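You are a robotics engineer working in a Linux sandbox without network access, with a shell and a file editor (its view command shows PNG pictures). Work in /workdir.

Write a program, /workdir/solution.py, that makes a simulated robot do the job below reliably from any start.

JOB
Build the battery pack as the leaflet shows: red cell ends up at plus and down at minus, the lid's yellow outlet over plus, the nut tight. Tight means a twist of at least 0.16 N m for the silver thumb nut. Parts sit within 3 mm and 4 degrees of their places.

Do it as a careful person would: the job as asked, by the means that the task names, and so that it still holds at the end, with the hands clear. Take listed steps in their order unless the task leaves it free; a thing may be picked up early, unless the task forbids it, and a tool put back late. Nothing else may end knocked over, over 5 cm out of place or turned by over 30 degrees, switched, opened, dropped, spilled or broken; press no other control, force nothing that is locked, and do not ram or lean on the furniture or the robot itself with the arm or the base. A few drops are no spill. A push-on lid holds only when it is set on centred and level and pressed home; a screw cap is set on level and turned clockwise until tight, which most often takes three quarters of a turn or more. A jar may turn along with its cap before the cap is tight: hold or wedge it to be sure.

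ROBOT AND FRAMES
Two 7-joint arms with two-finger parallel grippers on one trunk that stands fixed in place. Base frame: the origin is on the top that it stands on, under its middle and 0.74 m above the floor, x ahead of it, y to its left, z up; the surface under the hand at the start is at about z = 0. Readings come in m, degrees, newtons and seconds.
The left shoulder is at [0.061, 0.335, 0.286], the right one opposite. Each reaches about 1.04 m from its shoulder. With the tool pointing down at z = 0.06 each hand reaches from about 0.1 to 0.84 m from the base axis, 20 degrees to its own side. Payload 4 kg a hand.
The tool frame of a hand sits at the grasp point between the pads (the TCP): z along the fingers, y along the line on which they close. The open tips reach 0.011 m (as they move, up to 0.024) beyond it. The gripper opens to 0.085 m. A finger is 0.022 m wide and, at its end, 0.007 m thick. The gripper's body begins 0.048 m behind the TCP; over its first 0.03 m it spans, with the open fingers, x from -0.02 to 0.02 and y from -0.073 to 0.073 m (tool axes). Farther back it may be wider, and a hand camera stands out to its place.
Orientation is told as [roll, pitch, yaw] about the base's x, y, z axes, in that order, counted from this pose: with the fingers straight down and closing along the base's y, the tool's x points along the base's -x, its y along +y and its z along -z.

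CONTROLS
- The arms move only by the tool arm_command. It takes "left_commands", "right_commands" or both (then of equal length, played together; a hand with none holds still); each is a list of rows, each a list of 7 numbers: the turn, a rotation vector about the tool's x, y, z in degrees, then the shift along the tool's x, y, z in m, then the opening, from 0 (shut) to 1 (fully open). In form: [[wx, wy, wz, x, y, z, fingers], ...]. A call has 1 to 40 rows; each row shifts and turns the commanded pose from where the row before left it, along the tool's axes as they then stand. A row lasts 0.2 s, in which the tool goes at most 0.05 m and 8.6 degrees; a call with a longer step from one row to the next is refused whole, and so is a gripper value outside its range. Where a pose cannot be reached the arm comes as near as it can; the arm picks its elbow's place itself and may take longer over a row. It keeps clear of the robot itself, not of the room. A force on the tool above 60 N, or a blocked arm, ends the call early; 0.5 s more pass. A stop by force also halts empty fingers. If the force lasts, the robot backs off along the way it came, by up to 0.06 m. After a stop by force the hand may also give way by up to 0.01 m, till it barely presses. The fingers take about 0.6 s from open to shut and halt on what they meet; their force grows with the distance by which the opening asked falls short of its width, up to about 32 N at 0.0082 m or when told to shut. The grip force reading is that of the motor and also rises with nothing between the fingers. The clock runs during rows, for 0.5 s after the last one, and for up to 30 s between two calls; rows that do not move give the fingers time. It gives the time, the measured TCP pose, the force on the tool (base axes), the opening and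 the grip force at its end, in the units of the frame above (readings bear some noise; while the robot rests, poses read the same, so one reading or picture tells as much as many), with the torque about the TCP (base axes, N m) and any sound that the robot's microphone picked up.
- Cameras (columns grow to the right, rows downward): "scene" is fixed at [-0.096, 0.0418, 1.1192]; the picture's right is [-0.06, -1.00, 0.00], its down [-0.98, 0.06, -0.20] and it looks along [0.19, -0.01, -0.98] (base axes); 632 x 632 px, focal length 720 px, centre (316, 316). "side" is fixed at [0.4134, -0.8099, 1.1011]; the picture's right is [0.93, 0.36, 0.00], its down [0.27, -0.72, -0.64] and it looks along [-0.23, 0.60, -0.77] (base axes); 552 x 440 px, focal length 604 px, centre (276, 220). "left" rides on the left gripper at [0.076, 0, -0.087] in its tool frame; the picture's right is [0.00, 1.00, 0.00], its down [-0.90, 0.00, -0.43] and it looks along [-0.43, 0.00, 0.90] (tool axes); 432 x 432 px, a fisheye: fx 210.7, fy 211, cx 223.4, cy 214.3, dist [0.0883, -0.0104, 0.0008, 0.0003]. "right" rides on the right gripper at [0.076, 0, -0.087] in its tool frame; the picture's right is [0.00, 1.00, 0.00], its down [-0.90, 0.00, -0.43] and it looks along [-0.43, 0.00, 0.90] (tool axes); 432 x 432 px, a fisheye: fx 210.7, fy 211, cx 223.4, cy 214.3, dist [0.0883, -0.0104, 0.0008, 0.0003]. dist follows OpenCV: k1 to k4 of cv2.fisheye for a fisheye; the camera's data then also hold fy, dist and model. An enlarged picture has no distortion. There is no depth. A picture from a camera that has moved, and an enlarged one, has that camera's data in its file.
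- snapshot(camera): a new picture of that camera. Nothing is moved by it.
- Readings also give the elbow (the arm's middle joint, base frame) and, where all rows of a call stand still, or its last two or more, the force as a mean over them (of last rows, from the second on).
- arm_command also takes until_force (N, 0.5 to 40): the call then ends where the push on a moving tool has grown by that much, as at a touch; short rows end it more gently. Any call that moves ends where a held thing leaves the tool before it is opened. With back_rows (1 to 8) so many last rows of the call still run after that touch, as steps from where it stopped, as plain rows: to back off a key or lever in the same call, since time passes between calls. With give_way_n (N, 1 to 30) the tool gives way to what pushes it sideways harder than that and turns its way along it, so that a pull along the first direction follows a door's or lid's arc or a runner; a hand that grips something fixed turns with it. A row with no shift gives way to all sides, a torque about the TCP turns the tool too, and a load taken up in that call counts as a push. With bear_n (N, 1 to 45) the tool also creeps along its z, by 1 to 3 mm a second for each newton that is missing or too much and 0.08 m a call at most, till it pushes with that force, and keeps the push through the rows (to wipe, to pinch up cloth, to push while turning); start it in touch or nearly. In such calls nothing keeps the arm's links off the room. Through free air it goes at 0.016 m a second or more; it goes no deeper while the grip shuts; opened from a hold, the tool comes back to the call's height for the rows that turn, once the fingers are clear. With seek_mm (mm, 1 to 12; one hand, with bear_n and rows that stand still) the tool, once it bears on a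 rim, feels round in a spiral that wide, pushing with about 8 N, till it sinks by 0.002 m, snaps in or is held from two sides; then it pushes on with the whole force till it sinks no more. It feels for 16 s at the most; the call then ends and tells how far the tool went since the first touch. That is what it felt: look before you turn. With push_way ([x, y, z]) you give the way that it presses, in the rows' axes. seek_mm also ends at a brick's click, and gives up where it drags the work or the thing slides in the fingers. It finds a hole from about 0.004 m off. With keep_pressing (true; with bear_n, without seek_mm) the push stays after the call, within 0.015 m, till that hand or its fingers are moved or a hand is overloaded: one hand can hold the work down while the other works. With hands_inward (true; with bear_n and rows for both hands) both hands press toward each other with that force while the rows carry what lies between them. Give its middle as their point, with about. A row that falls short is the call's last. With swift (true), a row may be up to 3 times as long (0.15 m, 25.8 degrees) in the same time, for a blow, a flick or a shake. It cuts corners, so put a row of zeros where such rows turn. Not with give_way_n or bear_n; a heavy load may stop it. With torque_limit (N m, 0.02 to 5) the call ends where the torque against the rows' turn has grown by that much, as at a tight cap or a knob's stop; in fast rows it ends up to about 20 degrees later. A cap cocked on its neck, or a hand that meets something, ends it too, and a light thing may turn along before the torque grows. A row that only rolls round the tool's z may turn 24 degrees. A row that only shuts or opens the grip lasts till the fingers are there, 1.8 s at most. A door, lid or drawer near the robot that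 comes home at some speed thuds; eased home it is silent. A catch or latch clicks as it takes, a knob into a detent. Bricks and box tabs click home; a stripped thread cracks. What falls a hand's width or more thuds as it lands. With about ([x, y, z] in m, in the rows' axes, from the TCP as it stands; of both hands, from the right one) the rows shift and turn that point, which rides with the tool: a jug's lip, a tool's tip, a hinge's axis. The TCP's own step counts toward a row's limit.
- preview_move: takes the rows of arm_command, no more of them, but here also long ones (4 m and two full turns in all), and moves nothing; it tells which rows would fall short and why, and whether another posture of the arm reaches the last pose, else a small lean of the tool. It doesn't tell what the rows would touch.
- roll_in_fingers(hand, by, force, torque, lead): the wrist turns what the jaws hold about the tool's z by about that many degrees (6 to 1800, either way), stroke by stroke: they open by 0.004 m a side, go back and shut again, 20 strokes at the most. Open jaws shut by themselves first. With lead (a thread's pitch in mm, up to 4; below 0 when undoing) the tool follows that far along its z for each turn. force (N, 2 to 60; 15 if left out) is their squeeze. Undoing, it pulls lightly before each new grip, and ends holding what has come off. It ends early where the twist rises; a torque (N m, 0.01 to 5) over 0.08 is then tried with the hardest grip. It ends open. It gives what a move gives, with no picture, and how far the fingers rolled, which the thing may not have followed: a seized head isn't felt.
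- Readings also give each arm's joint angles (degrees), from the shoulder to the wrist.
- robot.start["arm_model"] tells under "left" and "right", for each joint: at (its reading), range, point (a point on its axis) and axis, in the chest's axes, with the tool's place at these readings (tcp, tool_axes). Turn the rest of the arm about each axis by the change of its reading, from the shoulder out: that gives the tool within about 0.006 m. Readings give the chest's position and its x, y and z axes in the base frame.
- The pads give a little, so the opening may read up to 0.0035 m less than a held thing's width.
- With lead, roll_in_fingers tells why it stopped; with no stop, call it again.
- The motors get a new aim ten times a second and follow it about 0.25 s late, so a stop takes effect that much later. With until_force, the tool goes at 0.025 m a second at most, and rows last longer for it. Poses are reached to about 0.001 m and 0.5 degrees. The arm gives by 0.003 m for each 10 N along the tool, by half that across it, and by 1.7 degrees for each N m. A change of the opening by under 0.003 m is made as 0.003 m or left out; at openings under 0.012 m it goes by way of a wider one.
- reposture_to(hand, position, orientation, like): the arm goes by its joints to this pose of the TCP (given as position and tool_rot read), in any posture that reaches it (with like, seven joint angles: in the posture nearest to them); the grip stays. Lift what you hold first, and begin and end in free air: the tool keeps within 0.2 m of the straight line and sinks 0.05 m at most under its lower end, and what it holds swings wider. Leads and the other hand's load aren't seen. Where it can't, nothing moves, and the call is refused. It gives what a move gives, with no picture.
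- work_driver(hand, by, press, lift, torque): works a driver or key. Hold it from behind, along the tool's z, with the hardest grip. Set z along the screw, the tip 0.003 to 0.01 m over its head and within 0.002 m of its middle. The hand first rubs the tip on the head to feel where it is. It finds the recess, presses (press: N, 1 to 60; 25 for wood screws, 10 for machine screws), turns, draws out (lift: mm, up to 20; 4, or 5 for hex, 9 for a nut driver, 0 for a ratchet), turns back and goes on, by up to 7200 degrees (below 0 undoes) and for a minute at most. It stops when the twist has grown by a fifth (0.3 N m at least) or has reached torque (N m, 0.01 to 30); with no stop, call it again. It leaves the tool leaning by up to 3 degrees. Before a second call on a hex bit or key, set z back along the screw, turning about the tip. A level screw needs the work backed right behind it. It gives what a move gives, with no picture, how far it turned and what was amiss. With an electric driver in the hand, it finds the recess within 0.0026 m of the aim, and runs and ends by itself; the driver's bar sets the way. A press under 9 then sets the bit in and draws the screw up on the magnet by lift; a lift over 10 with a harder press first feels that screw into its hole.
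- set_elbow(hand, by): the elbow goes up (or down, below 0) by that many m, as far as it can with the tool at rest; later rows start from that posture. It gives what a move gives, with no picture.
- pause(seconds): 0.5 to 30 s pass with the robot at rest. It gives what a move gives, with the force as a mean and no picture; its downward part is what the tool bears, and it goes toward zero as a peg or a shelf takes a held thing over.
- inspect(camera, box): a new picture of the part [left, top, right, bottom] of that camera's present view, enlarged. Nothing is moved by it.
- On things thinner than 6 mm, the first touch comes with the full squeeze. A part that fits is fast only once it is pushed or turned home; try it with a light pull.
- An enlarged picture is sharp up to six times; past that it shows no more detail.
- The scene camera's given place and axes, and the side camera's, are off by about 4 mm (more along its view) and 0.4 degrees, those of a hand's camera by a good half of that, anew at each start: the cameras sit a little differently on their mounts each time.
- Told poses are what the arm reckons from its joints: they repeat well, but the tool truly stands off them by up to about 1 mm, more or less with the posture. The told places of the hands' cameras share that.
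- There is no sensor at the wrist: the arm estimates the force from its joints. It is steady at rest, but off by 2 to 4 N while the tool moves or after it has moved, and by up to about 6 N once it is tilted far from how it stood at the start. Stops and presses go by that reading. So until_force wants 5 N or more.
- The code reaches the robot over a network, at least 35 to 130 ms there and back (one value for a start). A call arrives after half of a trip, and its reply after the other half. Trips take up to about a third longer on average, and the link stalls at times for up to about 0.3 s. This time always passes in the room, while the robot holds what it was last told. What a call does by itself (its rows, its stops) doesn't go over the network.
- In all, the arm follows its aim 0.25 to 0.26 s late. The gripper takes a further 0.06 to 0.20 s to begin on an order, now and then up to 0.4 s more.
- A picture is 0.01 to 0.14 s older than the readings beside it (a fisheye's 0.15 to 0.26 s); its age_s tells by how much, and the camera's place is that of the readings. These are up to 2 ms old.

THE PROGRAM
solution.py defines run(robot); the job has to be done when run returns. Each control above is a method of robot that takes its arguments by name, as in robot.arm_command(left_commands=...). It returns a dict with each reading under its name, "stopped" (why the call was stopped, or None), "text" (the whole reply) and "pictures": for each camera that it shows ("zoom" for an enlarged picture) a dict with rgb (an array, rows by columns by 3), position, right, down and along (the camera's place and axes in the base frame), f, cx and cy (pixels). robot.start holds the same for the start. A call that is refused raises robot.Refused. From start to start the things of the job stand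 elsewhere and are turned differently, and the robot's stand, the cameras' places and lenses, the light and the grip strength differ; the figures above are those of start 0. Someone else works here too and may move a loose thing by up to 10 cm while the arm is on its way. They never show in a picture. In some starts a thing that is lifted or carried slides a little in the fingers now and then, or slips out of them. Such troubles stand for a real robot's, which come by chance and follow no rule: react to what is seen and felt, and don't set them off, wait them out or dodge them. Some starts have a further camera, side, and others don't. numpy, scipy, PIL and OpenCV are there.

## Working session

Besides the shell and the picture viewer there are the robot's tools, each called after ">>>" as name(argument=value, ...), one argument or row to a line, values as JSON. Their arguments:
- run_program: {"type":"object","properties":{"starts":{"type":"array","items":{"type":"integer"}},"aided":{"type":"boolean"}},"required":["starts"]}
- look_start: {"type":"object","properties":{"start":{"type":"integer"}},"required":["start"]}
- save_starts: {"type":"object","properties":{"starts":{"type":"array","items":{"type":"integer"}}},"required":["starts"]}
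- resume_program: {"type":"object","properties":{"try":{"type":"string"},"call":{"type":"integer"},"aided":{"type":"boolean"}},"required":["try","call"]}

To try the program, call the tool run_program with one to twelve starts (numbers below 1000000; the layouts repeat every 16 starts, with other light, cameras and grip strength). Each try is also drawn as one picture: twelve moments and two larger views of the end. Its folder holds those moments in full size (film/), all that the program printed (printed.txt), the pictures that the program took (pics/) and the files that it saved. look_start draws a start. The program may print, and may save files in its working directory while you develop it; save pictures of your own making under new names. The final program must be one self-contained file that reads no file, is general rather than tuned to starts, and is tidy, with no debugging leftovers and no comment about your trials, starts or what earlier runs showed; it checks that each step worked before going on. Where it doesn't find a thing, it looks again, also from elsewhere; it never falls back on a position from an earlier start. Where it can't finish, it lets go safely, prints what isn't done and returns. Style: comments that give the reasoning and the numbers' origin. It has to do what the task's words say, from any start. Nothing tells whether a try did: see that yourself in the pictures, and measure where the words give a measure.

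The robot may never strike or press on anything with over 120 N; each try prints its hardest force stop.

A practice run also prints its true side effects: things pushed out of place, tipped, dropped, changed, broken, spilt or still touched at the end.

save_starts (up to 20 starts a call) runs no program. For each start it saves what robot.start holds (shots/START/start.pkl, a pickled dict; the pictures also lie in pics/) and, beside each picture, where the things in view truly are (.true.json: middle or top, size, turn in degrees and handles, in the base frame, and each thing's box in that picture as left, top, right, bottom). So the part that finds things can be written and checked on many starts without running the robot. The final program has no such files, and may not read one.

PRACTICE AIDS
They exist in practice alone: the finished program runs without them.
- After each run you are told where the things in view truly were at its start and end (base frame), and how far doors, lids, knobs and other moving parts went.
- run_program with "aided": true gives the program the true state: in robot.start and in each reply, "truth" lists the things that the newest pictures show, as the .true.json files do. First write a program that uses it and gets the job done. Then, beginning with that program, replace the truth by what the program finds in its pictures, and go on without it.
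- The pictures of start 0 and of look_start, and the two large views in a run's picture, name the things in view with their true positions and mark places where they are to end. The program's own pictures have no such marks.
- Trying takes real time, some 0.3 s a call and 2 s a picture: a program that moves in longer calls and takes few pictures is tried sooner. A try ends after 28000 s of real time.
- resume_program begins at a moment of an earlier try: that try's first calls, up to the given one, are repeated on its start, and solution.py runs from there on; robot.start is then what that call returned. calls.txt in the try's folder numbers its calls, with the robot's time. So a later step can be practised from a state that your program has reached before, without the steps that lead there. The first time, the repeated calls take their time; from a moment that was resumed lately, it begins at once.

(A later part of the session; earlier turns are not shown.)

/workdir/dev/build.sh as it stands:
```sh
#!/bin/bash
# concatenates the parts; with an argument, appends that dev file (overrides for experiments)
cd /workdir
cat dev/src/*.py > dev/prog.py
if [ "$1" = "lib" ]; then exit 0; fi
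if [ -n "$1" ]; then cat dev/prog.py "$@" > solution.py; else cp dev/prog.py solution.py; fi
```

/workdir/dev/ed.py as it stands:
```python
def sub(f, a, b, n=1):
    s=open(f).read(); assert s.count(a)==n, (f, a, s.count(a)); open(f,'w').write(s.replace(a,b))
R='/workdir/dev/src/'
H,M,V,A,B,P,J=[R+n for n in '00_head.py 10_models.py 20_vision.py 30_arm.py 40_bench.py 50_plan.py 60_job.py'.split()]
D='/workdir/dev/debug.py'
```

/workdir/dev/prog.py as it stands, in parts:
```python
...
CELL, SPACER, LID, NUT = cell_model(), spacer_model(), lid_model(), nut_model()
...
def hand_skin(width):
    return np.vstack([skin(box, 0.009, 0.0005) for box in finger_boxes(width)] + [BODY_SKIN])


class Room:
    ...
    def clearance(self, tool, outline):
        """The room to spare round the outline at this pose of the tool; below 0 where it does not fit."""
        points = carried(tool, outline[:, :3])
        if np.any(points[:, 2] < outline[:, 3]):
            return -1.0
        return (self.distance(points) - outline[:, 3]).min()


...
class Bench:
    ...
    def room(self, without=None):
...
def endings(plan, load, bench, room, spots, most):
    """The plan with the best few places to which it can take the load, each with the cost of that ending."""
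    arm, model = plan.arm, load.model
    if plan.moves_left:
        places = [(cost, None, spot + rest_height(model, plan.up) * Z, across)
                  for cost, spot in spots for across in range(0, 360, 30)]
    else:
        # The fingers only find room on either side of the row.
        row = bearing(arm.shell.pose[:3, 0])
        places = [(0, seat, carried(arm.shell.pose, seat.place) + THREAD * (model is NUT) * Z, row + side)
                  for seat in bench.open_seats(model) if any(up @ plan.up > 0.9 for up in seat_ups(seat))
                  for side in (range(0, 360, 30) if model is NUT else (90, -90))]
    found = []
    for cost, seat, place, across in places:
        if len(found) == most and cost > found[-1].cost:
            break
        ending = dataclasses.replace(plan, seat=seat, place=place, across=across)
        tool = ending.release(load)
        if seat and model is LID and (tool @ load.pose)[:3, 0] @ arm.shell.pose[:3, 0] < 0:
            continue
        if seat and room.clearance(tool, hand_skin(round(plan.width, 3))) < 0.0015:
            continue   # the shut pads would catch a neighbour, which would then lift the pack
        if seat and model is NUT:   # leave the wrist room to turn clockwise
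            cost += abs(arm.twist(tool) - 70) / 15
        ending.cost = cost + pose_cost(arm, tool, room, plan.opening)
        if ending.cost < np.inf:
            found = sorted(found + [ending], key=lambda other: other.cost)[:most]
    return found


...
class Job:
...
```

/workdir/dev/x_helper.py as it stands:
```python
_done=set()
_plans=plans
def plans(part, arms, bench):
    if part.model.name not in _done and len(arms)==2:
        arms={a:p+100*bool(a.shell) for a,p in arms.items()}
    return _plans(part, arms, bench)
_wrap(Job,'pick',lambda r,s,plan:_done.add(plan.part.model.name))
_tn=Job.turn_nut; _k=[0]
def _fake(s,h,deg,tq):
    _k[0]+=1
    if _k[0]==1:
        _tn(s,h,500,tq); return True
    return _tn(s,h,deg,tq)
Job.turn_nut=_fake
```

```bash
cd /workdir; python3 - <<'E'
import sys; sys.path.insert(0,'dev')
from ed import *
sub(P,'''        if seat and room.clearance(tool, hand_skin(round(plan.width, 3))) < 0.0015:''','''        if seat and model is CELL and room.clearance(tool, hand_skin(round(plan.width, 3))) < 0.0015:''')
E
sed -n 90,140p dev/mc.py; cat dev/mcl2.sh; cat dev/mcl.py | head -60
```

```text
        except Setback as e:
            ev.append('SETBACK %s'%e)
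            if job.arm: job.arm.load=None; job.arm.rise(b.room()); job.arm.set_fingers(.05)
            if not b.candidates(model): b.loose.append(where[0])
            job.park_both()
        if len(b.filled)>n0: return True,step+1,ev
    return False,most,ev
def trial(seed,name=None):
    rnd=np.random.default_rng(seed); keys=sorted(SC); key=keys[rnd.integers(len(keys))]
    model=MODELS[name] if name else PARTS[rnd.integers(4)]
    fake,job=setup(SC[key][1],model); b=job.bench
    parts=b.candidates(model); old=parts[rnd.integers(len(parts))]
    if model is CELL:
        b.filled=[SEATS[i] for i in rnd.permutation(4)[:3]]
    b.loose=[t for t in b.loose if t.model is not model]; room=b.room()
    while True:
        up,h=model.rests[rnd.integers(len(model.rests))]
        if not model.is_round and abs(up[0])>.9: continue
        f=rnd.random()**2; p=old.place*(1-f)+b.shell.place*f+rnd.normal(0,.1 if model is CELL else .05,3)
        part=Thing(model,pose([p[0],p[1],h],turn(Z,rnd.random()*360)@resting(up)))
        pts=carried(part.pose,skin((model.low,model.high),.006,0)[:,:3]); pts[:,2]=np.maximum(pts[:,2],.002)
        if room.distance(pts).min()>0 and p[0]>-.05 and p[0]<b.shell.place[0]+.22: break
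    b.loose.append(part); t0=time.time(); gap=room.distance(pts).min()
    ok,steps,ev=play(fake,job,part)
    bad=any(e.startswith(('SETBACK','unmeas')) for e in ev) or fake.short
    if VERB or not ok or bad:
        print('seed %d layout %d %s at %s up %s b%.0f gap %.0f: %s in %d, short %d, %.1fs'%(seed,key,model.name,np.round(part.place*1000),np.round(part.up,1),bearing(part.pose[:3,0 if not model.is_round else 2]),gap*1000,'ok' if ok else 'FAILED',steps,fake.short,time.time()-t0))
        for e,g in itertools.groupby(ev): print('     ',e,len(list(g)))
        sys.stdout.flush()
    return model.name,ok,bool(bad),steps,time.time()-t0
SC=scenes()
if __name__=='__main__':
    a=[x for x in sys.argv[1:] if x!='-v']; res=[trial(s,a[2] if len(a)>2 else None) for s in range(int(a[0]),int(a[0])+int(a[1]))]
    print('layouts',sorted(SC))
    for m in PARTS:
        r=[x for x in res if x[0]==m.name]
        if r: print(m.name,len(r),'failed',sum(not x[1] for x in r),'with setbacks',sum(x[2] for x in r),'steps',np.bincount([x[3] for x in r]),'mean time %.1f'%np.mean([x[4] for x in r]))
#!/bin/bash
# two MC processes: mc2.sh first count [model]
cd /workdir; dev/build.sh lib; export OMP_NUM_THREADS=1 OPENBLAS_NUM_THREADS=1
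timeout 560 python3 dev/mcl.py $1 $2 $3 > /tmp/a.txt 2>&1 & timeout 560 python3 dev/mcl.py $(($1+$2)) $2 $3 > /tmp/b.txt 2>&1; wait
cat /tmp/a.txt /tmp/b.txt | cut -c1-190
"""offline MC on made-up layouts with a part near an arm's base. usage: mcl.py first count [model] [-v]"""
import sys; sys.path.insert(0,'/workdir/dev')
import mc
from mc import *
def body(t):
    pts=carried(t.pose,skin((t.model.low,t.model.high),.008,0)[:,:3]); pts[:,2]=np.maximum(pts[:,2],.002); return pts
def layout(rnd):
    b=Bench(); c=np.array([rnd.choice([.199,.249,.299]),rnd.choice([.02,-.03,-.08,-.43,-.43,-.48,-.53,-.58]),0])
    if norm(c[:2]-[.06,-.33])<.2: return None
    b.shell=Thing(SHELL,pose(c+SHELL_TOP*Z,turn(Z,90)))
    up,h=LEAFLET.rests[0]
    b.leaflets=[Thing(LEAFLET,pose(c+[rnd.uniform(.25,.3),rnd.uniform(-.1,.1),h],turn(Z,-90+rnd.uniform(-5,5))@resting(up))),Thing(LEAFLET,pose(c+[.27,.62,h],turn(Z,-90)@resting(up)))]
    if b.room().distance(body(b.shell)+[0,0,0]).min()<-1: return None
    def put(model,xs,ys,z,yaw):
        for _ in range(200):
            t=Thing(model,pose(c+[rnd.uniform(*xs),rnd.uniform(*ys),z],turn(Z,yaw())))
            if b.room().distance(body(t)).min()>.02 and t.place[0]>.03: return t
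    b.rack=put(RACK,(-.02,.13),(.06,.25),.015,lambda:90+rnd.uniform(-25,25))
    if b.rack is None: return None
    n=rnd.choice([2,2,2,3])
    for x in rnd.permutation(RACK_HOLES)[:n]: b.loose.append(Thing(CELL,pose(carried(b.rack.pose,[x,0,.026]),resting(-Z)),floor=RACK_TOP))
    for a in [(CELL,(-.16,.2),(.04,.27),.035,lambda:0)]*(4-n)+[(SPACER,(-.14,.13),(-.2,-.06),.0055,lambda:90+rnd.uniform(-30,30)),(LID,(-.06,.17),(-.3,0),.007,lambda:rnd.uniform(0,360)),(NUT,(-.19,.08),(-.02,.2),.0105,lambda:0)]:
        t=put(*a)
        if t is None: return None
        b.loose.append(t)
    return b
pk=lambda t:(t.model.name,t.pose,t.match,t.floor)
def rad(t): return min(norm(t.place[:2]-[.06,y]) for y in(.33,-.33))
def ltrial(seed,name=None):
    rnd=np.random.default_rng(seed); model=MODELS[name] if name else (CELL,CELL,NUT,NUT,SPACER)[rnd.integers(5)]
    for _ in range(3000):
        b=layout(rnd)
        if b and min(min(rad(t),norm(t.place[:2])+.05) for t in b.loose if t.model is model)<NEAR: break
    state=dict(shell=pk(b.shell),rack=pk(b.rack),leaflets=[pk(t) for t in b.leaflets],loose=[pk(t) for t in b.loose])
    fake,job=setup(state,model); b=job.bench; t0=time.time(); ev=[]; steps=0; ok=True
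    parts=' '.join('%s%s r%d'%(np.round(t.place[:2]*1000),'R'*(t.floor>0),rad(t)*1000) for t in b.candidates(model))
    saved={k:getattr(job,k) for k in('pick','set_in','measure_load','drag')}
    while ok and b.open_seats(model):
        for k,v in saved.items(): setattr(job,k,v)
        b.stalls=0; ok,n,e=play(fake,job,b.candidates(model)[0]); ev+=e; steps+=n
    bad=any(e.startswith(('SETBACK','unmeas')) for e in ev) or fake.short
    if VERB or not ok or bad:
        print('seed %d shell %s rack %s %s %s: %s in %d, short %d, %.1fs'%(seed,np.round(b.shell.place[:2]*1000),np.round(b.rack.place[:2]*1000),model.name,parts,'ok' if ok else 'FAILED',steps,fake.short,time.time()-t0))
        seen=collections.Counter(ev)
        for e,n in seen.items(): print('     ',e,n)
        sys.stdout.flush()
    return model.name,ok,bool(bad),steps,time.time()-t0
NEAR=.17
if __name__=='__main__':
    a=[x for x in sys.argv[1:] if x!='-v']; res=[]; T=time.time()
    for s in range(int(a[0]),int(a[0])+int(a[1])):
        if time.time()-T<480: res.append(ltrial(s,a[2] if len(a)>2 else None))
    for m in PARTS:
        r=[x for x in res if x[0]==m.name]
        if r: print(m.name,len(r),'failed',sum(not x[1] for x in r),'with setbacks',sum(x[2] for x in r),'steps',np.bincount([x[3] for x in r]),'mean time %.1f'%np.mean([x[4] for x in r]))
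```

```bash
cd /workdir; dev/mc2.sh 5000 60 2>&1 | tail -70
```

```text
seed 5007 layout 9 nut at [ 154. -278.   12.] up [0.7 0.  0.7] b124 gap 5: ok in 3, short 0, 18.8s
      drag [13. 48.  0.] 1
      SETBACK the nut could not be taken where it lay 1
      right left=1 yaw -37 lean 25 -> [ 349. -670.   10.] yaw 90 lean 56 1
      right left=0 yaw 135 lean 0 -> [ 249. -430.  103.] yaw -150 lean 0 1
```

```bash
cd /workdir; cat /tmp/a.txt /tmp/b.txt; (export OMP_NUM_THREADS=1 OPENBLAS_NUM_THREADS=1; timeout 200 python3 dev/mc.py 5060 12 -v | cut -c1-150)
```

```text
seed 5007 layout 9 nut at [ 154. -278.   12.] up [0.7 0.  0.7] b124 gap 5: ok in 3, short 0, 18.8s
      drag [13. 48.  0.] 1
      SETBACK the nut could not be taken where it lay 1
      right left=1 yaw -37 lean 25 -> [ 349. -670.   10.] yaw 90 lean 56 1
      right left=0 yaw 135 lean 0 -> [ 249. -430.  103.] yaw -150 lean 0 1
seed 5060 layout 2 spacer at [ 191. -159.   14.] up [0. 1. 0.] b64 gap 52: ok in 2, short 0, 10.1s
      right left=1 yaw -116 lean 35 -> [ 479. -360.   56.] yaw -150 lean 55 1
      left left=0 yaw 120 lean 65 -> [299. -80.  61.] yaw 90 lean 25 1
seed 5061 layout 3 cell at [ 195. -470.   35.] up [0. 0. 1.] b0 gap 21: ok in 3, short 0, 9.4s
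      right left=1 yaw -163 lean 45 -> [ 259. -780.   10.] yaw 90 lean 45 1
      right left=1 yaw 90 lean 35 -> [ 199. -780.   35.] yaw 150 lean 55 1
      right left=0 yaw -165 lean 0 -> [ 199. -622.   43.] yaw 90 lean 0 1
seed 5062 layout 11 lid at [ 451. -159.   14.] up [0. 1. 0.] b168 gap 19: ok in 2, short 0, 4.5s
      right left=1 yaw 168 lean 45 -> [221. 100.  56.] yaw 150 lean 45 1
      left left=0 yaw -120 lean 65 -> [301. -80.  79.] yaw 90 lean 25 1
seed 5063 layout 14 nut at [ 332. -495.   10.] up [0. 0. 1.] b0 gap 64: ok in 1, short 0, 1.7s
      right left=0 yaw 149 lean 0 -> [ 199. -580.  103.] yaw 180 lean 0 1
seed 5064 layout 7 nut at [ 82. 151.   6.] up [ 0.  0. -1.] b129 gap 104: ok in 3, short 0, 28.6s
      right left=1 yaw -51 lean 55 -> [ 299. -180.   12.] yaw 180 lean 35 1
      left left=1 yaw 0 lean 35 -> [ 299. -180.   10.] yaw 120 lean 55 1
      left left=0 yaw 45 lean 0 -> [299.  20. 103.] yaw -150 lean 0 1
seed 5065 layout 7 nut at [230.   2.   6.] up [ 0.  0. -1.] b69 gap 27: ok in 3, short 0, 22.0s
      left left=1 yaw 39 lean 45 -> [ 299. -180.   12.] yaw 150 lean 45 1
      left left=1 yaw 150 lean 25 -> [399. -20.  10.] yaw 90 lean 65 1
      left left=0 yaw 105 lean 0 -> [299.  20. 103.] yaw -150 lean 0 1
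seed 5066 layout 10 spacer at [ 390. -203.   14.] up [0. 1. 0.] b-95 gap 52: ok in 2, short 0, 14.1s
      right left=1 yaw 85 lean 45 -> [389. 250.  56.] yaw -60 lean 45 1
      right left=0 yaw -150 lean 65 -> [249. -30.  61.] yaw -90 lean 25 1
seed 5067 layout 6 nut at [ 183. -433.   12.] up [1. 0. 0.] b-12 gap 37: ok in 3, short 0, 13.8s
      right left=1 yaw 165 lean 29 -> [ 268. -729.   12.] yaw 120 lean 25 1
      right left=1 yaw 120 lean 35 -> [ 208. -749.   10.] yaw 150 lean 55 1
      right left=0 yaw 165 lean 0 -> [ 248. -529.  103.] yaw -150 lean 0 1
seed 5068 layout 3 spacer at [ 131. -622.   14.] up [0. 1. 0.] b107 gap 24: ok in 2, short 0, 2.6s
      right left=1 yaw 107 lean 45 -> [ 199. -840.   56.] yaw 120 lean 45 1
      right left=0 yaw -150 lean 65 -> [ 199. -580.   62.] yaw 90 lean 25 1
seed 5069 layout 15 lid at [206. -66.   7.] up [0. 0. 1.] b-153 gap 9: ok in 1, short 0, 0.6s
      left left=0 yaw -153 lean 0 -> [298.  19.  79.] yaw 90 lean 0 1
seed 5070 layout 12 cell at [471. 140.  10.] up [1. 0. 0.] b-14 gap 9: ok in 2, short 0, 5.5s
      left left=1 yaw 166 lean 35 -> [478. 239.  35.] yaw 60 lean 55 1
      left left=0 yaw 165 lean 0 -> [298.  37.  43.] yaw 90 lean 0 1
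seed 5071 layout 2 lid at [ 404. -195.   12.] up [ 0.1  0.  -1. ] b-41 gap 29: ok in 2, short 0, 8.4s
      right left=1 yaw 139 lean 45 -> [ 439. -380.   56.] yaw -90 lean 40 1
      left left=0 yaw 90 lean 65 -> [299. -80.  79.] yaw -90 lean 25 1
layouts [0, 1, 2, 3, 4, 6, 7, 8, 9, 10, 11, 12, 13, 14, 15]
cell 2 failed 0 with setbacks 0 steps [0 0 1 1] mean time 7.4
spacer 3 failed 0 with setbacks 0 steps [0 0 3] mean time 8.9
lid 3 failed 0 with setbacks 0 steps [0 1 2] mean time 4.5
nut 4 failed 0 with setbacks 0 steps [0 1 0 3] mean time 16.5
```

```bash
cd /workdir; sed -i 's/100\*bool/200*bool/' dev/x_helper.py; python3 - <<'E'
s=open('/workdir/dev/x_helper.py').read()
s=s[:s.index('_tn=Job.turn_nut')]
open('/workdir/dev/x_helper.py','w').write(s)
E
dev/build.sh dev/debug.py dev/x_helper.py
```

```text
(no output)
```

>>> run_program(
  starts=[9,3,14],
  aided=true,
)

```text
start 9: the program ran to its end; ended at 2586 s after 1269 calls; force stops 0; side effects: none; picture: runs/045_start9/film.png
truly, at the start (base frame, m): 
truly, at the end (base frame, m): green cell middle [0.263, 0.075, 0.01], turned 174.0 degrees; green cell middle [0.249, -0.473, 0.043], turned -26.0 degrees; green cell middle [0.249, -0.448, 0.043], turned 38.0 degrees; green cell middle [0.248, -0.413, 0.043], turned -23.0 degrees; blue cell spacer middle [0.262, -0.603, 0.006], turned -104.0 degrees; black contact lid middle [0.351, -0.559, 0.011], turned -113.0 degrees; silver thumb nut middle [0.17, -0.343, 0.008], turned 147.0 degrees; ball bearing middle [0.324, 0.51, 0.024], turned -90.0 degrees; gold shaft nut middle [0.324, 0.46, 0.028], turned 90.0 degrees; wooden cell rack middle [0.238, -0.202, 0.015], turned -96.0 degrees; bearing peg board middle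 [0.324, 0.46, 0.013], turned -90.0 degrees; ball bearing middle [0.324, 0.41, 0.024], turned -90.0 degrees; red motor bell middle [0.229, 0.4, 0.024], turned -70.0 degrees; wound stator middle [0.229, 0.08, 0.016], turned -90.0 degrees
Setback: the cell slipped out of the fingers
Setback: the cell is no longer where it was
Setback: the cell is no longer where it was
Setback: the cell is no longer where it was
Setback: there is no place to put the cell
Setback: the cell slipped out of the fingers
Setback: the cell slipped out of the fingers
Setback: the cell slipped out of the fingers
Setback: the cell slipped out of the fingers
Setback: the cell slipped out of the fingers
Setback: the cell slipped out of the fingers
Setback: the cell is nowhere to be seen
Setback: the cell is nowhere to be seen
Setback: the cell is nowhere to be seen
Not done: 1 x cell not in place; 1 x spacer not in place; 1 x lid not in place; 1 x nut not in place; the nut not tightened

start 3: the program ran to its end; ended at 1819 s after 900 calls; force stops 0; side effects: none; picture: runs/045_start3/film.png
truly, at the start (base frame, m): 
truly, at the end (base frame, m): green cell middle [0.199, -0.598, 0.043], turned 164.0 degrees; green cell middle [0.199, -0.563, 0.043], turned -27.0 degrees; green cell middle [0.199, -0.539, 0.043], turned -151.0 degrees; green cell middle [0.199, -0.622, 0.043], turned 22.0 degrees; blue cell spacer middle [0.2, -0.581, 0.062], turned -90.0 degrees; black contact lid middle [0.199, -0.58, 0.083], turned -90.0 degrees; silver thumb nut middle [0.199, -0.58, 0.094], turned 115.0 degrees; wound stator middle [0.179, -0.07, 0.016], turned -90.0 degrees; leaflet middle [0.501, 0.042, 0.133], turned -87.0 degrees; ball bearing middle [0.274, 0.36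, 0.024], turned -90.0 degrees; spring clamp middle [0.481, 0.589, 0.013], turned 125.0 degrees; gold shaft nut middle [0.274, 0.31, 0.028], turned 90.0 degrees; wooden cell rack middle [0.234, -0.343, 0.015], turned -100.0 degrees; bearing peg board middle [0.274, 0.31, 0.013], turned -90.0 degrees
Setback: no lid is where one seemed to be
Setback: the lid could not be taken where it lay
Setback: no nut is where one seemed to be
Setback: no nut is where one seemed to be
Setback: the hand met something at the nut
Setback: no nut is where one seemed to be
Setback: the nut is no longer where it was
Setback: the nut is no longer where it was
Setback: the nut is no longer where it was
The pack is built and the nut is tight.

start 14: the program ran to its end; ended at 784 s after 342 calls; force stops 0; side effects: none; picture: runs/045_start14/film.png
truly, at the start (base frame, m): green cell middle [0.298, -0.371, 0.035], turned -147.0 degrees; green cell middle [0.242, -0.295, 0.041], turned 88.0 degrees; green cell middle [0.311, -0.5, 0.035], turned -155.0 degrees; green cell middle [0.237, -0.433, 0.041], turned 88.0 degrees; blue cell spacer middle [0.069, -0.738, 0.006], turned -113.0 degrees; black contact lid middle [0.325, -0.704, 0.011], turned -73.0 degrees; silver thumb nut middle [0.275, -0.569, 0.008], turned -132.0 degrees; leaflet middle [0.488, 0.04, 0.133], turned -90.0 degrees; leaflet middle [0.509, -0.596, 0.133], turned -92.0 degrees; white pack shell middle [0.199, -0.58, 0.049], turned -90.0 degrees; wooden cell rack middle [0.24, -0.364, 0.015], turned -92.0 degrees
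truly, at the end (base frame, m): green cell middle [0.199, -0.538, 0.043], turned 132.0 degrees; green cell middle [0.2, -0.622, 0.043], turned -8.0 degrees; green cell middle [0.2, -0.598, 0.043], turned 170.0 degrees; green cell middle [0.199, -0.563, 0.043], turned 35.0 degrees; blue cell spacer middle [0.199, -0.58, 0.062], turned -89.0 degrees; black contact lid middle [0.2, -0.58, 0.083], turned -89.0 degrees; silver thumb nut middle [0.199, -0.58, 0.094], turned 171.0 degrees; leaflet middle [0.488, 0.04, 0.133], turned -90.0 degrees; wound stator middle [0.179, -0.07, 0.016], turned -90.0 degrees; ball bearing middle [0.274, 0.36, 0.024], turned -90.0 degrees; spring clamp middle [0.481, 0.589, 0.013], turned 125.0 degrees; gold shaft nut middle [0.274, 0.31, 0.028], turned 90.0 degrees; bearing peg board middle [0.274, 0.31, 0.013], turned -90.0 degrees; wooden cell rack middle [0.24, -0.364, 0.015], turned -92.0 degrees
The pack is built and the nut is tight.
```

```bash
cd /workdir; grep -E "STEP|PLAN|SETBACK|ADAPT|held|refined|picked|no way|REFUSED|text:|set_in|stop:" runs/045_start9/log.txt | cut -c1-220 | head -130
```

```text
[  0.0 c0 r  0] STEP filled [] loose 
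[  0.0 c1 r  1]   no way right [ 417.7 -583.8  294.1] -> [293.3 -96.8 355.8] [45.  2. -0. 95. -0. 83. -0.]
[ 22.3 c14 r 20] STEP filled [] loose l0.70(357,-560,6) c0.77(385,-304,34) c0.74(311,-281,34) c0.71(234,-270,40) c0.71(250,-133,40) s0.57(285,-567,56) n0.95(174,-343,10)
[ 55.6 c27 r 32] STEP filled [] loose l0.70(357,-560,6) c0.77(385,-304,34) c0.74(311,-281,34) c0.71(234,-270,40) c0.71(250,-133,40) s0.57(285,-567,56) n0.95(174,-343,10)
[ 78.9 c34 r 44]  refined v11 cell m0.84 [ 380.5 -305.6   35. ] up[0. 0. 1.] b-45.5 
[ 78.9 c36 r 45] PLAN left cell left=1 pick yaw 120 lean 6 tw 3 z 62.2 -> [389.4 -70.3  35. ] yaw 120 lean 6 tw -11
[ 94.1 c45 r 50]  picked w 0.0211 N 26.7 q [63.1 59.9 -0.5 33.4  0.7 80.7 -3.1]
[ 99.7 c49 r 52]  held v13 cell m0.68 d[-3.2  0.6  6.7] turn[0.1 0.1 0. ] [341.  -87.4 136.1] 
[112.2 c53 r 60]  set_in True off [-0.3  0.2 -6.8]
[113.5 c54 r 60] STEP filled [] loose l0.70(357,-560,6) c0.71(234,-270,40) c0.71(250,-133,40) s0.57(285,-567,56) n0.95(174,-343,10) c0.76(309,-283,35) c1.00(389,-70,28)
[132.1 c63 r 68]  refined v14 cell m0.65 [391.  -70.5  35. ] up[0. 0. 1.] b59.7 
[132.1 c65 r 68] PLAN right cell left=0 pick yaw -120 lean 6 tw 18 z 62.2 -> [ 249.3 -447.8   43. ] yaw 90 lean 6 tw -39
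[147.0 c75 r 73]  picked w 0.0211 N 27.3 q [38.6 27.6 -1.2 97.6  2.9 60.5 18.8]
[147.0 c76 r 74]   stop: stopped (right hand): the held thing left the tool [0.4209, -0.3049, 0.1725] F [0.0, -2.3, -2.3] T [0.36, 0.04, -0.13] w 0.0
[147.0 c76 r 74]   text: heard: thud
[149.8 c76 r 74] SETBACK the cell slipped out of the fingers
[162.8 c86 r 86] STEP filled [] loose l0.69(357,-559,7) c0.77(311,-281,34) c0.72(250,-132,40) c0.70(234,-270,40) c0.62(465,-312,10) s0.56(267,-603,5) n0.95(174,-343,10)
[173.4 c89 r 90]  refined v19 cell m0.87 [ 307.4 -281.7   35. ] up[0. 0. 1.] b0.9 
[173.4 c91 r 90] PLAN right cell left=0 pick yaw 121 lean 6 tw -49 z 62.3 -> [ 249.3 -447.8   43. ] yaw 90 lean 6 tw -39
[189.5 c100 r 96]  picked w 0.0211 N 26.3 q [  4.9   6.4   1.3 129.6  -7.8  47.1 -57.3]
[193.3 c103 r 99]  held v21 cell m0.76 d[ 0.3 -0.1  0.1] turn[ 0.2 -0.  -0. ] [ 295.6 -466.9  142.7] 
[196.1 c106 r102]   stop: row 11 (right hand): the force 's line, as far alo [0.2493, -0.4481, 0.07] F [-3.1, -1.1, 1.0] T [0.0, -0.32, -0.04] w 0.0211
[200.9 c106 r102]  set_in True off [-0.   0.1 -0.3]
[208.8 c112 r105] STEP filled [2] loose l0.69(357,-559,7) c0.72(250,-132,40) c0.62(465,-312,10) s0.56(267,-603,5) n0.72(174,-343,10) c0.65(231,-270,41)
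[216.2 c116 r110]  refined v23 cell m0.65 [ 246.5 -133.2   41. ] up[ 0.  0. -1.] b42.7 
[216.2 c118 r111] PLAN right cell left=0 pick yaw -161 lean 6 tw -20 z 68.2 -> [ 249.2 -472.3   43. ] yaw 90 lean 6 tw -37
[231.0 c127 r115]  picked w 0.0211 N 27.0 q [ 43.3  10.6  -0.2 124.2  -3.   50.6 -22.1]
[237.5 c131 r118]  held v25 cell m0.74 d[0.2 0.1 0.2] turn[ 0.2 -0.3 -0. ] [ 295.7 -492.1  143. ] | true [0.295, -0.492, 0.143] tilt 180 yaw -26.0
[240.4 c134 r122]   stop: row 11 (right hand): the force 's line, as far alo [0.249, -0.4733, 0.0701] F [-1.3, -0.5, 1.0] T [0.11, 0.02, -0.04] w 0.0211
[245.3 c134 r122]  set_in True off [-0.4 -0.1 -0.4]
[252.7 c140 r124] STEP filled [2, 3] loose l0.69(357,-559,7) c0.62(465,-312,10) s0.56(267,-603,5) n0.72(174,-343,10) c0.49(231,-270,41) l0.54(271,-179,14)
[258.9 c144 r128]  refined v27 cell m0.89 [ 231.4 -270.4   41. ] up[-0.  0. -1.] b12.4 | true [0.231, -0.27, 0.041] tilt 180 yaw 84.0
[258.9 c146 r129] PLAN right cell left=0 pick yaw -164 lean 12 tw -2 z 68.0 -> [ 249.4 -412.8   43. ] yaw 90 lean 12 tw -31
[272.5 c155 r134]  picked w 0.0211 N 26.7 q [ 17.1   5.2  -1.5 132.5   0.   54.4  -2.1]
[277.1 c158 r136]  held v29 cell m0.69 d[-0.3  0.   0.2] turn[ 0.2 -0.2 -0. ] [ 295.  -393.2  142.6] | true [0.295, -0.393, 0.142] tilt 180 yaw -23.0
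[279.9 c161 r139]   stop: row 11 (right hand): the force 's line, as far alo [0.2485, -0.4156, 0.0699] F [-1.1, -0.7, 0.5] T [0.1, -0.08, 0.02] w 0.0211
[284.8 c161 r139]  set_in True off [-1.  -0.2  0. ]
[291.9 c167 r142] STEP filled [1, 2, 3] loose l0.69(357,-559,7) c0.62(465,-312,10) s0.56(267,-603,5) l0.40(271,-179,14) n0.85(170,-343,10)
[308.3 c176 r151]  refined v33 cell m0.56 [ 453.1 -314.6   10.5] up[0.93 0.37 0.  ] b63.8 | true [0.459, -0.31, 0.03] tilt 50 yaw -107.0
[308.3 c178 r152] PLAN right cell left=2 pick yaw 154 lean 6 tw -44 z 26.3 -> [ 209.4 -770.3   10.5] yaw 120 lean 6 tw 16
[324.7 c185 r156] SETBACK the cell is no longer where it was
[337.2 c195 r167] STEP filled [1, 2, 3] loose l0.69(357,-559,7) c0.62(464,-312,10) s0.56(267,-603,5) l0.53(276,-174,14) n0.95(174,-343,10)
[359.1 c204 r177]  refined v40 cell m0.56 [ 453.1 -314.7   10.5] up[0.93 0.37 0.  ] b64.2 | true [0.459, -0.31, 0.03] tilt 50 yaw -107.0
[359.1 c206 r177] PLAN right cell left=2 pick yaw 154 lean 6 tw -43 z 26.3 -> [ 209.4 -770.3   10.5] yaw 120 lean 6 tw 16
[375.8 c213 r181] SETBACK the cell is no longer where it was
[388.5 c223 r193] STEP filled [1, 2, 3] loose l0.69(357,-559,7) c0.62(464,-311,10) s0.56(266,-603,5) l0.54(276,-174,14) n0.95(174,-343,10)
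[410.2 c232 r202]  refined v47 cell m0.57 [ 453.3 -314.7   10.5] up[0.93 0.37 0.  ] b63.9 | true [0.459, -0.31, 0.03] tilt 50 yaw -107.0
[410.2 c234 r203] PLAN right cell left=2 pick yaw 154 lean 12 tw -84 z 27.1 -> [ 209.4 -770.3   10.5] yaw 150 lean 12 tw 74
[427.2 c241 r207] SETBACK the cell is no longer where it was
[440.3 c251 r218] STEP filled [1, 2, 3] loose l0.69(358,-559,6) c0.62(464,-312,10) s0.57(267,-603,5) l0.53(275,-175,14) n0.95(174,-343,10)
[455.3 c254 r222]  refined v52 cell m0.62 [ 460.3 -314.5   10.5] up[0.99 0.17 0.  ] b70.2 | true [0.459, -0.31, 0.03] tilt 50 yaw -107.0
[455.3 c256 r223] PLAN right cell left=2 pick yaw 160 lean 18 tw 31 z 27.6 -> [ 369.4 -770.3   10.5] yaw 90 lean 18 tw -76
[481.3 c266 r229]  picked w 0.0208 N 26.8 q [ 10.1  16.3  -0.6 129.2  26.5  21.  -54.5]
[488.2 c271 r232]  held v54 cell m0.73 d[  3.9   0.1 -18.3] turn[-0.1 38.8  0.5] [ 349.9 -814.3  139.2] | true [0.35, -0.814, 0.139] tilt 52 yaw 173.0
[488.2 c271 r232] SETBACK there is no place to put the cell
[508.4 c282 r241] STEP filled [1, 2, 3] loose l0.53(275,-175,14) n0.95(174,-343,10) c0.68(354,-815,10) s0.97(265,-603,5) l0.69(357,-559,6)
[518.8 c286 r244]  refined v57 cell m0.83 [ 350.7 -815.5   10.5] up[1.   0.02 0.  ] b-0.5 | true [0.35, -0.815, 0.011] tilt 90 yaw 180.0
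[518.8 c288 r245] PLAN right cell left=1 pick yaw 89 lean 25 tw -23 z 27.8 -> [ 249.4 -770.3   35. ] yaw 150 lean 65 tw 16
[536.9 c299 r249]  picked w 0.0208 N 27.0 q [-64.3  60.3   0.2  44.  -10.8  98.4 -25.4]
[553.0 c307 r258]  held v59 cell m0.74 d[-0.2  0.1  1.7] turn[ 0.1 -1.7  0.2] [ 296.7 -790.5  141.5] | true [0.297, -0.79, 0.142] tilt 2 yaw -131.0
[553.0 c307 r260] ADAPTED right cell left=1 pick yaw 89 lean 25 tw -23 z 27.8 -> [ 209.4 -770.3   10.5] yaw 180 lean 25 tw 40
[568.7 c314 r268]   stop: row 12 (right hand): the force 's line, as far alo [0.1961, -0.7708, 0.0291] F [1.0, -2.9, 0.6] T [0.42, 0.17, -0.25] w 0.0208
[574.1 c314 r268]  set_in True off [-0.8 -0.6 -0.1]
[575.5 c315 r268] STEP filled [1, 2, 3] loose l0.53(275,-175,14) n0.95(174,-343,10) s0.97(265,-603,5) l0.69(357,-559,6) c1.00(208,-770,10)
[582.7 c320 r271]  refined v60 cell m0.82 [ 208.5 -770.6   10.4] up[ 1.   -0.01  0.  ] b-90.1 | true [0.208, -0.77, 0.01] tilt 90 yaw -90.0
[582.7 c322 r272] PLAN right cell left=1 pick yaw 180 lean 25 tw 40 z 27.8 -> [ 289.4 -750.3   35. ] yaw 150 lean 65 tw 19
[600.9 c333 r277]  picked w 0.0208 N 27.1 q [-56.5  40.6   1.7  86.2  21.1  68.7  47.3]
[614.3 c340 r283]  held v62 cell m0.68 d[0.2 0.1 0.1] turn[0.1 0.1 0.1] [ 335.8 -769.6  142.9] | true [0.336, -0.769, 0.143] tilt 0 yaw -131.0
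[614.3 c340 r285] ADAPTED right cell left=1 pick yaw 180 lean 25 tw 40 z 27.8 -> [ 289.4 -770.3   35. ] yaw 150 lean 65 tw 15
[619.6 c343 r289]   stop: row 12 (right hand): the force 's line, as far alo [0.2742, -0.7626, 0.0398] F [-2.5, -1.7, -1.0] T [0.13, -0.12, 0.32] w 0.0208
[624.9 c343 r289]  set_in True off [-0.1 -1.1 -0.3]
[626.3 c344 r289] STEP filled [1, 2, 3] loose l0.53(275,-175,14) n0.95(174,-343,10) s0.97(265,-603,5) l0.69(357,-559,6) c1.00(289,-771,34)
[641.6 c352 r294]  refined v63 cell m0.82 [ 289.3 -771.9   35. ] up[0. 0. 1.] b-84.3 | true [0.289, -0.771, 0.035] tilt 0 yaw -131.0
[641.6 c354 r294] PLAN right cell left=0 pick yaw -9 lean 18 tw -89 z 61.7 -> [ 249.5 -388.3   43. ] yaw 90 lean 18 tw -23
[658.4 c363 r299]  picked w 0.0208 N 26.9 q [-69.7  27.9   4.6 100.1 -25.4  47.  -98.9]
[663.4 c366 r302]  held v65 cell m0.77 d[ 0.4  0.1 -0. ] turn[-0.4 -0.4  0.1] [ 295.3 -407.8  142.9] | true [0.295, -0.408, 0.143] tilt 1 yaw -32.0
[663.4 c366 r304] ADAPTED right cell left=1 pick yaw -9 lean 18 tw -89 z 61.7 -> [ 229.4 -770.3   35. ] yaw 120 lean 18 tw 6
[671.3 c370 r308]   stop: row 12 (right hand): the force 's line, as far alo [0.23, -0.7725, 0.0616] F [-1.6, -0.3, 1.7] T [0.06, -0.14, -0.09] w 0.0208
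[676.7 c370 r308]  set_in True off [-0.7  0.4 -0.3]
[678.2 c371 r309] STEP filled [1, 2, 3] loose l0.53(275,-175,14) n0.95(174,-343,10) s0.97(265,-603,5) l0.69(357,-559,6) c1.00(228,-769,34)
[685.1 c376 r312]  refined v66 cell m0.80 [ 229.3 -770.9   35. ] up[0. 0. 1.] b-76.9 | true [0.229, -0.77, 0.035] tilt 0 yaw -1.0
[685.1 c378 r312] PLAN right cell left=0 pick yaw -2 lean 18 tw -75 z 61.7 -> [ 249.5 -388.3   43. ] yaw 90 lean 18 tw -23
[702.4 c387 r317]  picked w 0.0211 N 27.1 q [-78.3  27.5   4.1 101.  -25.8  50.9 -83.6]
[706.7 c390 r319]  held v68 cell m0.77 d[0.1 0.1 0. ] turn[-0.4 -0.2  0.1] [ 295.7 -407.5  142.4] | true [0.296, -0.407, 0.143] tilt 0 yaw 90.0
[706.7 c390 r321] ADAPTED right cell left=1 pick yaw -2 lean 18 tw -75 z 61.7 -> [ 369.4 -230.3   35. ] yaw 150 lean 18 tw -25
[712.8 c393 r325]   stop: row 12 (right hand): the force 's line, as far alo [0.3724, -0.2325, 0.0614] F [-0.3, -1.6, -0.3] T [0.09, 0.13, -0.09] w 0.0211
[718.2 c393 r325]  set_in True off [ 0.1 -0.4 -0.1]
[719.5 c394 r325] STEP filled [1, 2, 3] loose l0.53(275,-175,14) n0.95(174,-343,10) l0.69(357,-559,6) s0.40(262,-604,5) c1.00(369,-230,34)
[726.0 c399 r328]  refined v69 cell m0.84 [ 369.8 -230.9   35. ] up[0. 0. 1.] b10.9 | true [0.369, -0.231, 0.035] tilt 0 yaw 151.0
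[726.0 c401 r328] PLAN right cell left=0 pick yaw -34 lean 18 tw 51 z 61.8 -> [ 249.5 -388.3   43. ] yaw 90 lean 18 tw -23
[744.2 c410 r333]  picked w 0.0211 N 27.2 q [ 28.2   9.3  -6.3 129.5  29.4  37.9  88.8]
[754.8 c415 r337]  held v71 cell m0.74 d[ 0.4 -0.   0.1] turn[ 0.1 -0.5 -0. ] [ 295.7 -407.6  142.5] | true [0.296, -0.407, 0.143] tilt 0 yaw -85.0
[754.8 c415 r339] ADAPTED right cell left=1 pick yaw -34 lean 18 tw 51 z 61.8 -> [ 209.4 -770.3   35. ] yaw 60 lean 18 tw -33
[761.1 c418 r342]   stop: row 12 (right hand): the force 's line, as far alo [0.2076, -0.7732, 0.0623] F [-3.0, 0.1, -0.2] T [-0.03, -0.29, -0.01] w 0.0208
[766.5 c418 r342]  set_in True off [-0.1 -0.   0. ]
[767.9 c419 r343] STEP filled [1, 2, 3] loose l0.40(275,-175,14) n0.95(174,-343,10) l0.69(357,-559,6) s0.40(262,-604,5) c1.00(209,-770,35)
[779.5 c424 r347]  refined v72 cell m0.62 [ 209.1 -770.2   35. ] up[0. 0. 1.] b17.0 | true [0.209, -0.77, 0.035] tilt 0 yaw -112.0
[779.5 c426 r347] PLAN right cell left=0 pick yaw 17 lean 18 tw -60 z 61.7 -> [ 249.5 -388.3   43. ] yaw 90 lean 18 tw -23
[800.3 c435 r353]  picked w 0.0211 N 26.8 q [-81.3  31.    3.3  94.6 -22.2  60.2 -66.9]
[804.5 c438 r355]  held v74 cell m0.74 d[0.8 0.1 0. ] turn[ 0.2 -0.3 -0.1] [ 295.7 -408.   142.7] | true [0.296, -0.408, 0.143] tilt 0 yaw -39.0
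[804.5 c438 r356] ADAPTED right cell left=1 pick yaw 17 lean 18 tw -60 z 61.7 -> [ 189.4 -770.3   35. ] yaw 60 lean 18 tw -31
[810.4 c441 r361]   stop: row 12 (right hand): the force 's line, as far alo [0.1883, -0.7721, 0.0613] F [-2.3, -1.3, 1.3] T [0.08, -0.28, -0.04] w 0.0211
[815.8 c441 r361]  set_in True off [ 0.1  0.6 -0.3]
[817.3 c442 r361] STEP filled [1, 2, 3] loose l0.40(275,-175,14) n0.95(174,-343,10) l0.69(357,-559,6) s0.40(262,-604,5) c1.00(189,-769,34)
[824.6 c447 r365]  refined v75 cell m0.83 [ 189.4 -769.9   35. ] up[0. 0. 1.] b-135.0 | true [0.19, -0.77, 0.035] tilt 0 yaw -69.0
[824.6 c449 r365] PLAN right cell left=0 pick yaw 90 lean 18 tw -11 z 61.7 -> [ 249.5 -388.3   43. ] yaw 90 lean 18 tw -23
[840.6 c458 r369]  picked w 0.0211 N 26.9 q [-75.   40.5   2.9  76.1  -5.6  81.  -10.8]
[845.8 c462 r372]  held v77 cell m0.75 d[-0.1  0.2  0.1] turn[ 0.1 -0.4 -0. ] [ 295.5 -407.   142.7] | true [0.296, -0.407, 0.143] tilt 1 yaw -69.0
[845.8 c462 r374] ADAPTED right cell left=1 pick yaw 90 lean 18 tw -11 z 61.7 -> [ 369.4 -250.3   35. ] yaw -90 lean 18 tw 37
[856.4 c467 r379]   stop: row 12 (right hand): the force 's line, as far alo [0.3691, -0.2474, 0.0621] F [-2.0, 0.3, 1.0] T [0.04, -0.14, -0.05] w 0.0211
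[861.7 c467 r379]  set_in True off [ 0.  -0.2 -0. ]
[863.2 c468 r380] STEP filled [1, 2, 3] loose l0.40(275,-175,14) n0.95(174,-343,10) l0.69(357,-559,6) s0.40(262,-604,5) c1.00(369,-250,34)
[870.7 c473 r384]  refined v78 cell m0.85 [ 369.4 -250.1   35. ] up[0. 0. 1.] b98.2 | true [0.369, -0.25, 0.035] tilt 0 yaw 110.0
[870.7 c475 r384] PLAN right cell left=0 pick yaw -112 lean 18 tw 28 z 61.7 -> [ 249.5 -388.3   43. ] yaw 90 lean 18 tw -23
[887.2 c484 r389]  picked w 0.0211 N 26.7 q [ 24.9  21.8  -1.8 110.7  14.3  62.   33.3]
[890.0 c486 r391]   stop: stopped (right hand): the held thing left the tool [0.2988, -0.4031, 0.197] F [-2.4, -2.0, -1.7] T [0.28, -0.29, -0.08] w 0.0
[890.0 c486 r391]   text: heard: thud
[892.4 c486 r391] SETBACK the cell slipped out of the fingers
[905.0 c495 r398] STEP filled [1, 2, 3] loose l0.40(275,-175,14) n0.95(174,-343,10) c0.83(339,-445,10) s0.97(265,-603,5) l0.69(357,-559,6)
[914.1 c499 r402]  refined v82 cell m0.81 [ 334.9 -445.9   10.5] up[1.   0.05 0.  ] b34.4 | true [0.335, -0.446, 0.011] tilt 90 yaw 35.0
[914.1 c501 r403] PLAN right cell left=1 pick yaw 124 lean 25 tw -12 z 27.8 -> [ 249.4 -750.3   35. ] yaw 150 lean 65 tw 18
[933.0 c511 r408]  picked w 0.0208 N 27.1 q [-32.2  29.7   1.2 108.4 -10.7  65.6 -15.8]
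[947.2 c518 r415]  held v84 cell m0.65 d[ 1.2 -0.   0.1] turn[ 0.  -0.6  0. ] [ 296.2 -769.8  143.8] | true [0.297, -0.77, 0.143] tilt 1 yaw -18.0
[947.2 c518 r416] ADAPTED right cell left=1 pick yaw 124 lean 25 tw -12 z 27.8 -> [ 229.4 -790.3   35. ] yaw 150 lean 65 tw 9
[951.9 c521 r420]   stop: row 12 (right hand): the force 's line, as far alo [0.2141, -0.7816, 0.0396] F [-2.8, -0.3, 0.8] T [0.18, 0.0, 0.04] w 0.0208
[957.2 c521 r420]  set_in True off [ 0.3 -0.2  1.5]
[958.6 c522 r420] STEP filled [1, 2, 3] loose l0.40(275,-175,14) n0.95(174,-343,10) s0.97(265,-603,5) l0.69(357,-559,6) c1.00(229,-790,36)
[974.1 c530 r425]  refined v85 cell m0.75 [ 229.8 -790.8   35. ] up[0. 0. 1.] b-41.9 | true [0.23, -0.791, 0.035] tilt 0 yaw -18.0
[974.1 c532 r425] PLAN right cell left=0 pick yaw 3 lean 18 tw -73 z 61.7 -> [ 249.5 -388.3   43. ] yaw 90 lean 18 tw -23
[992.7 c541 r430]  picked w 0.0211 N 27.1 q [-78.9  31.    4.3  94.8 -25.   55.7 -79.9]
```

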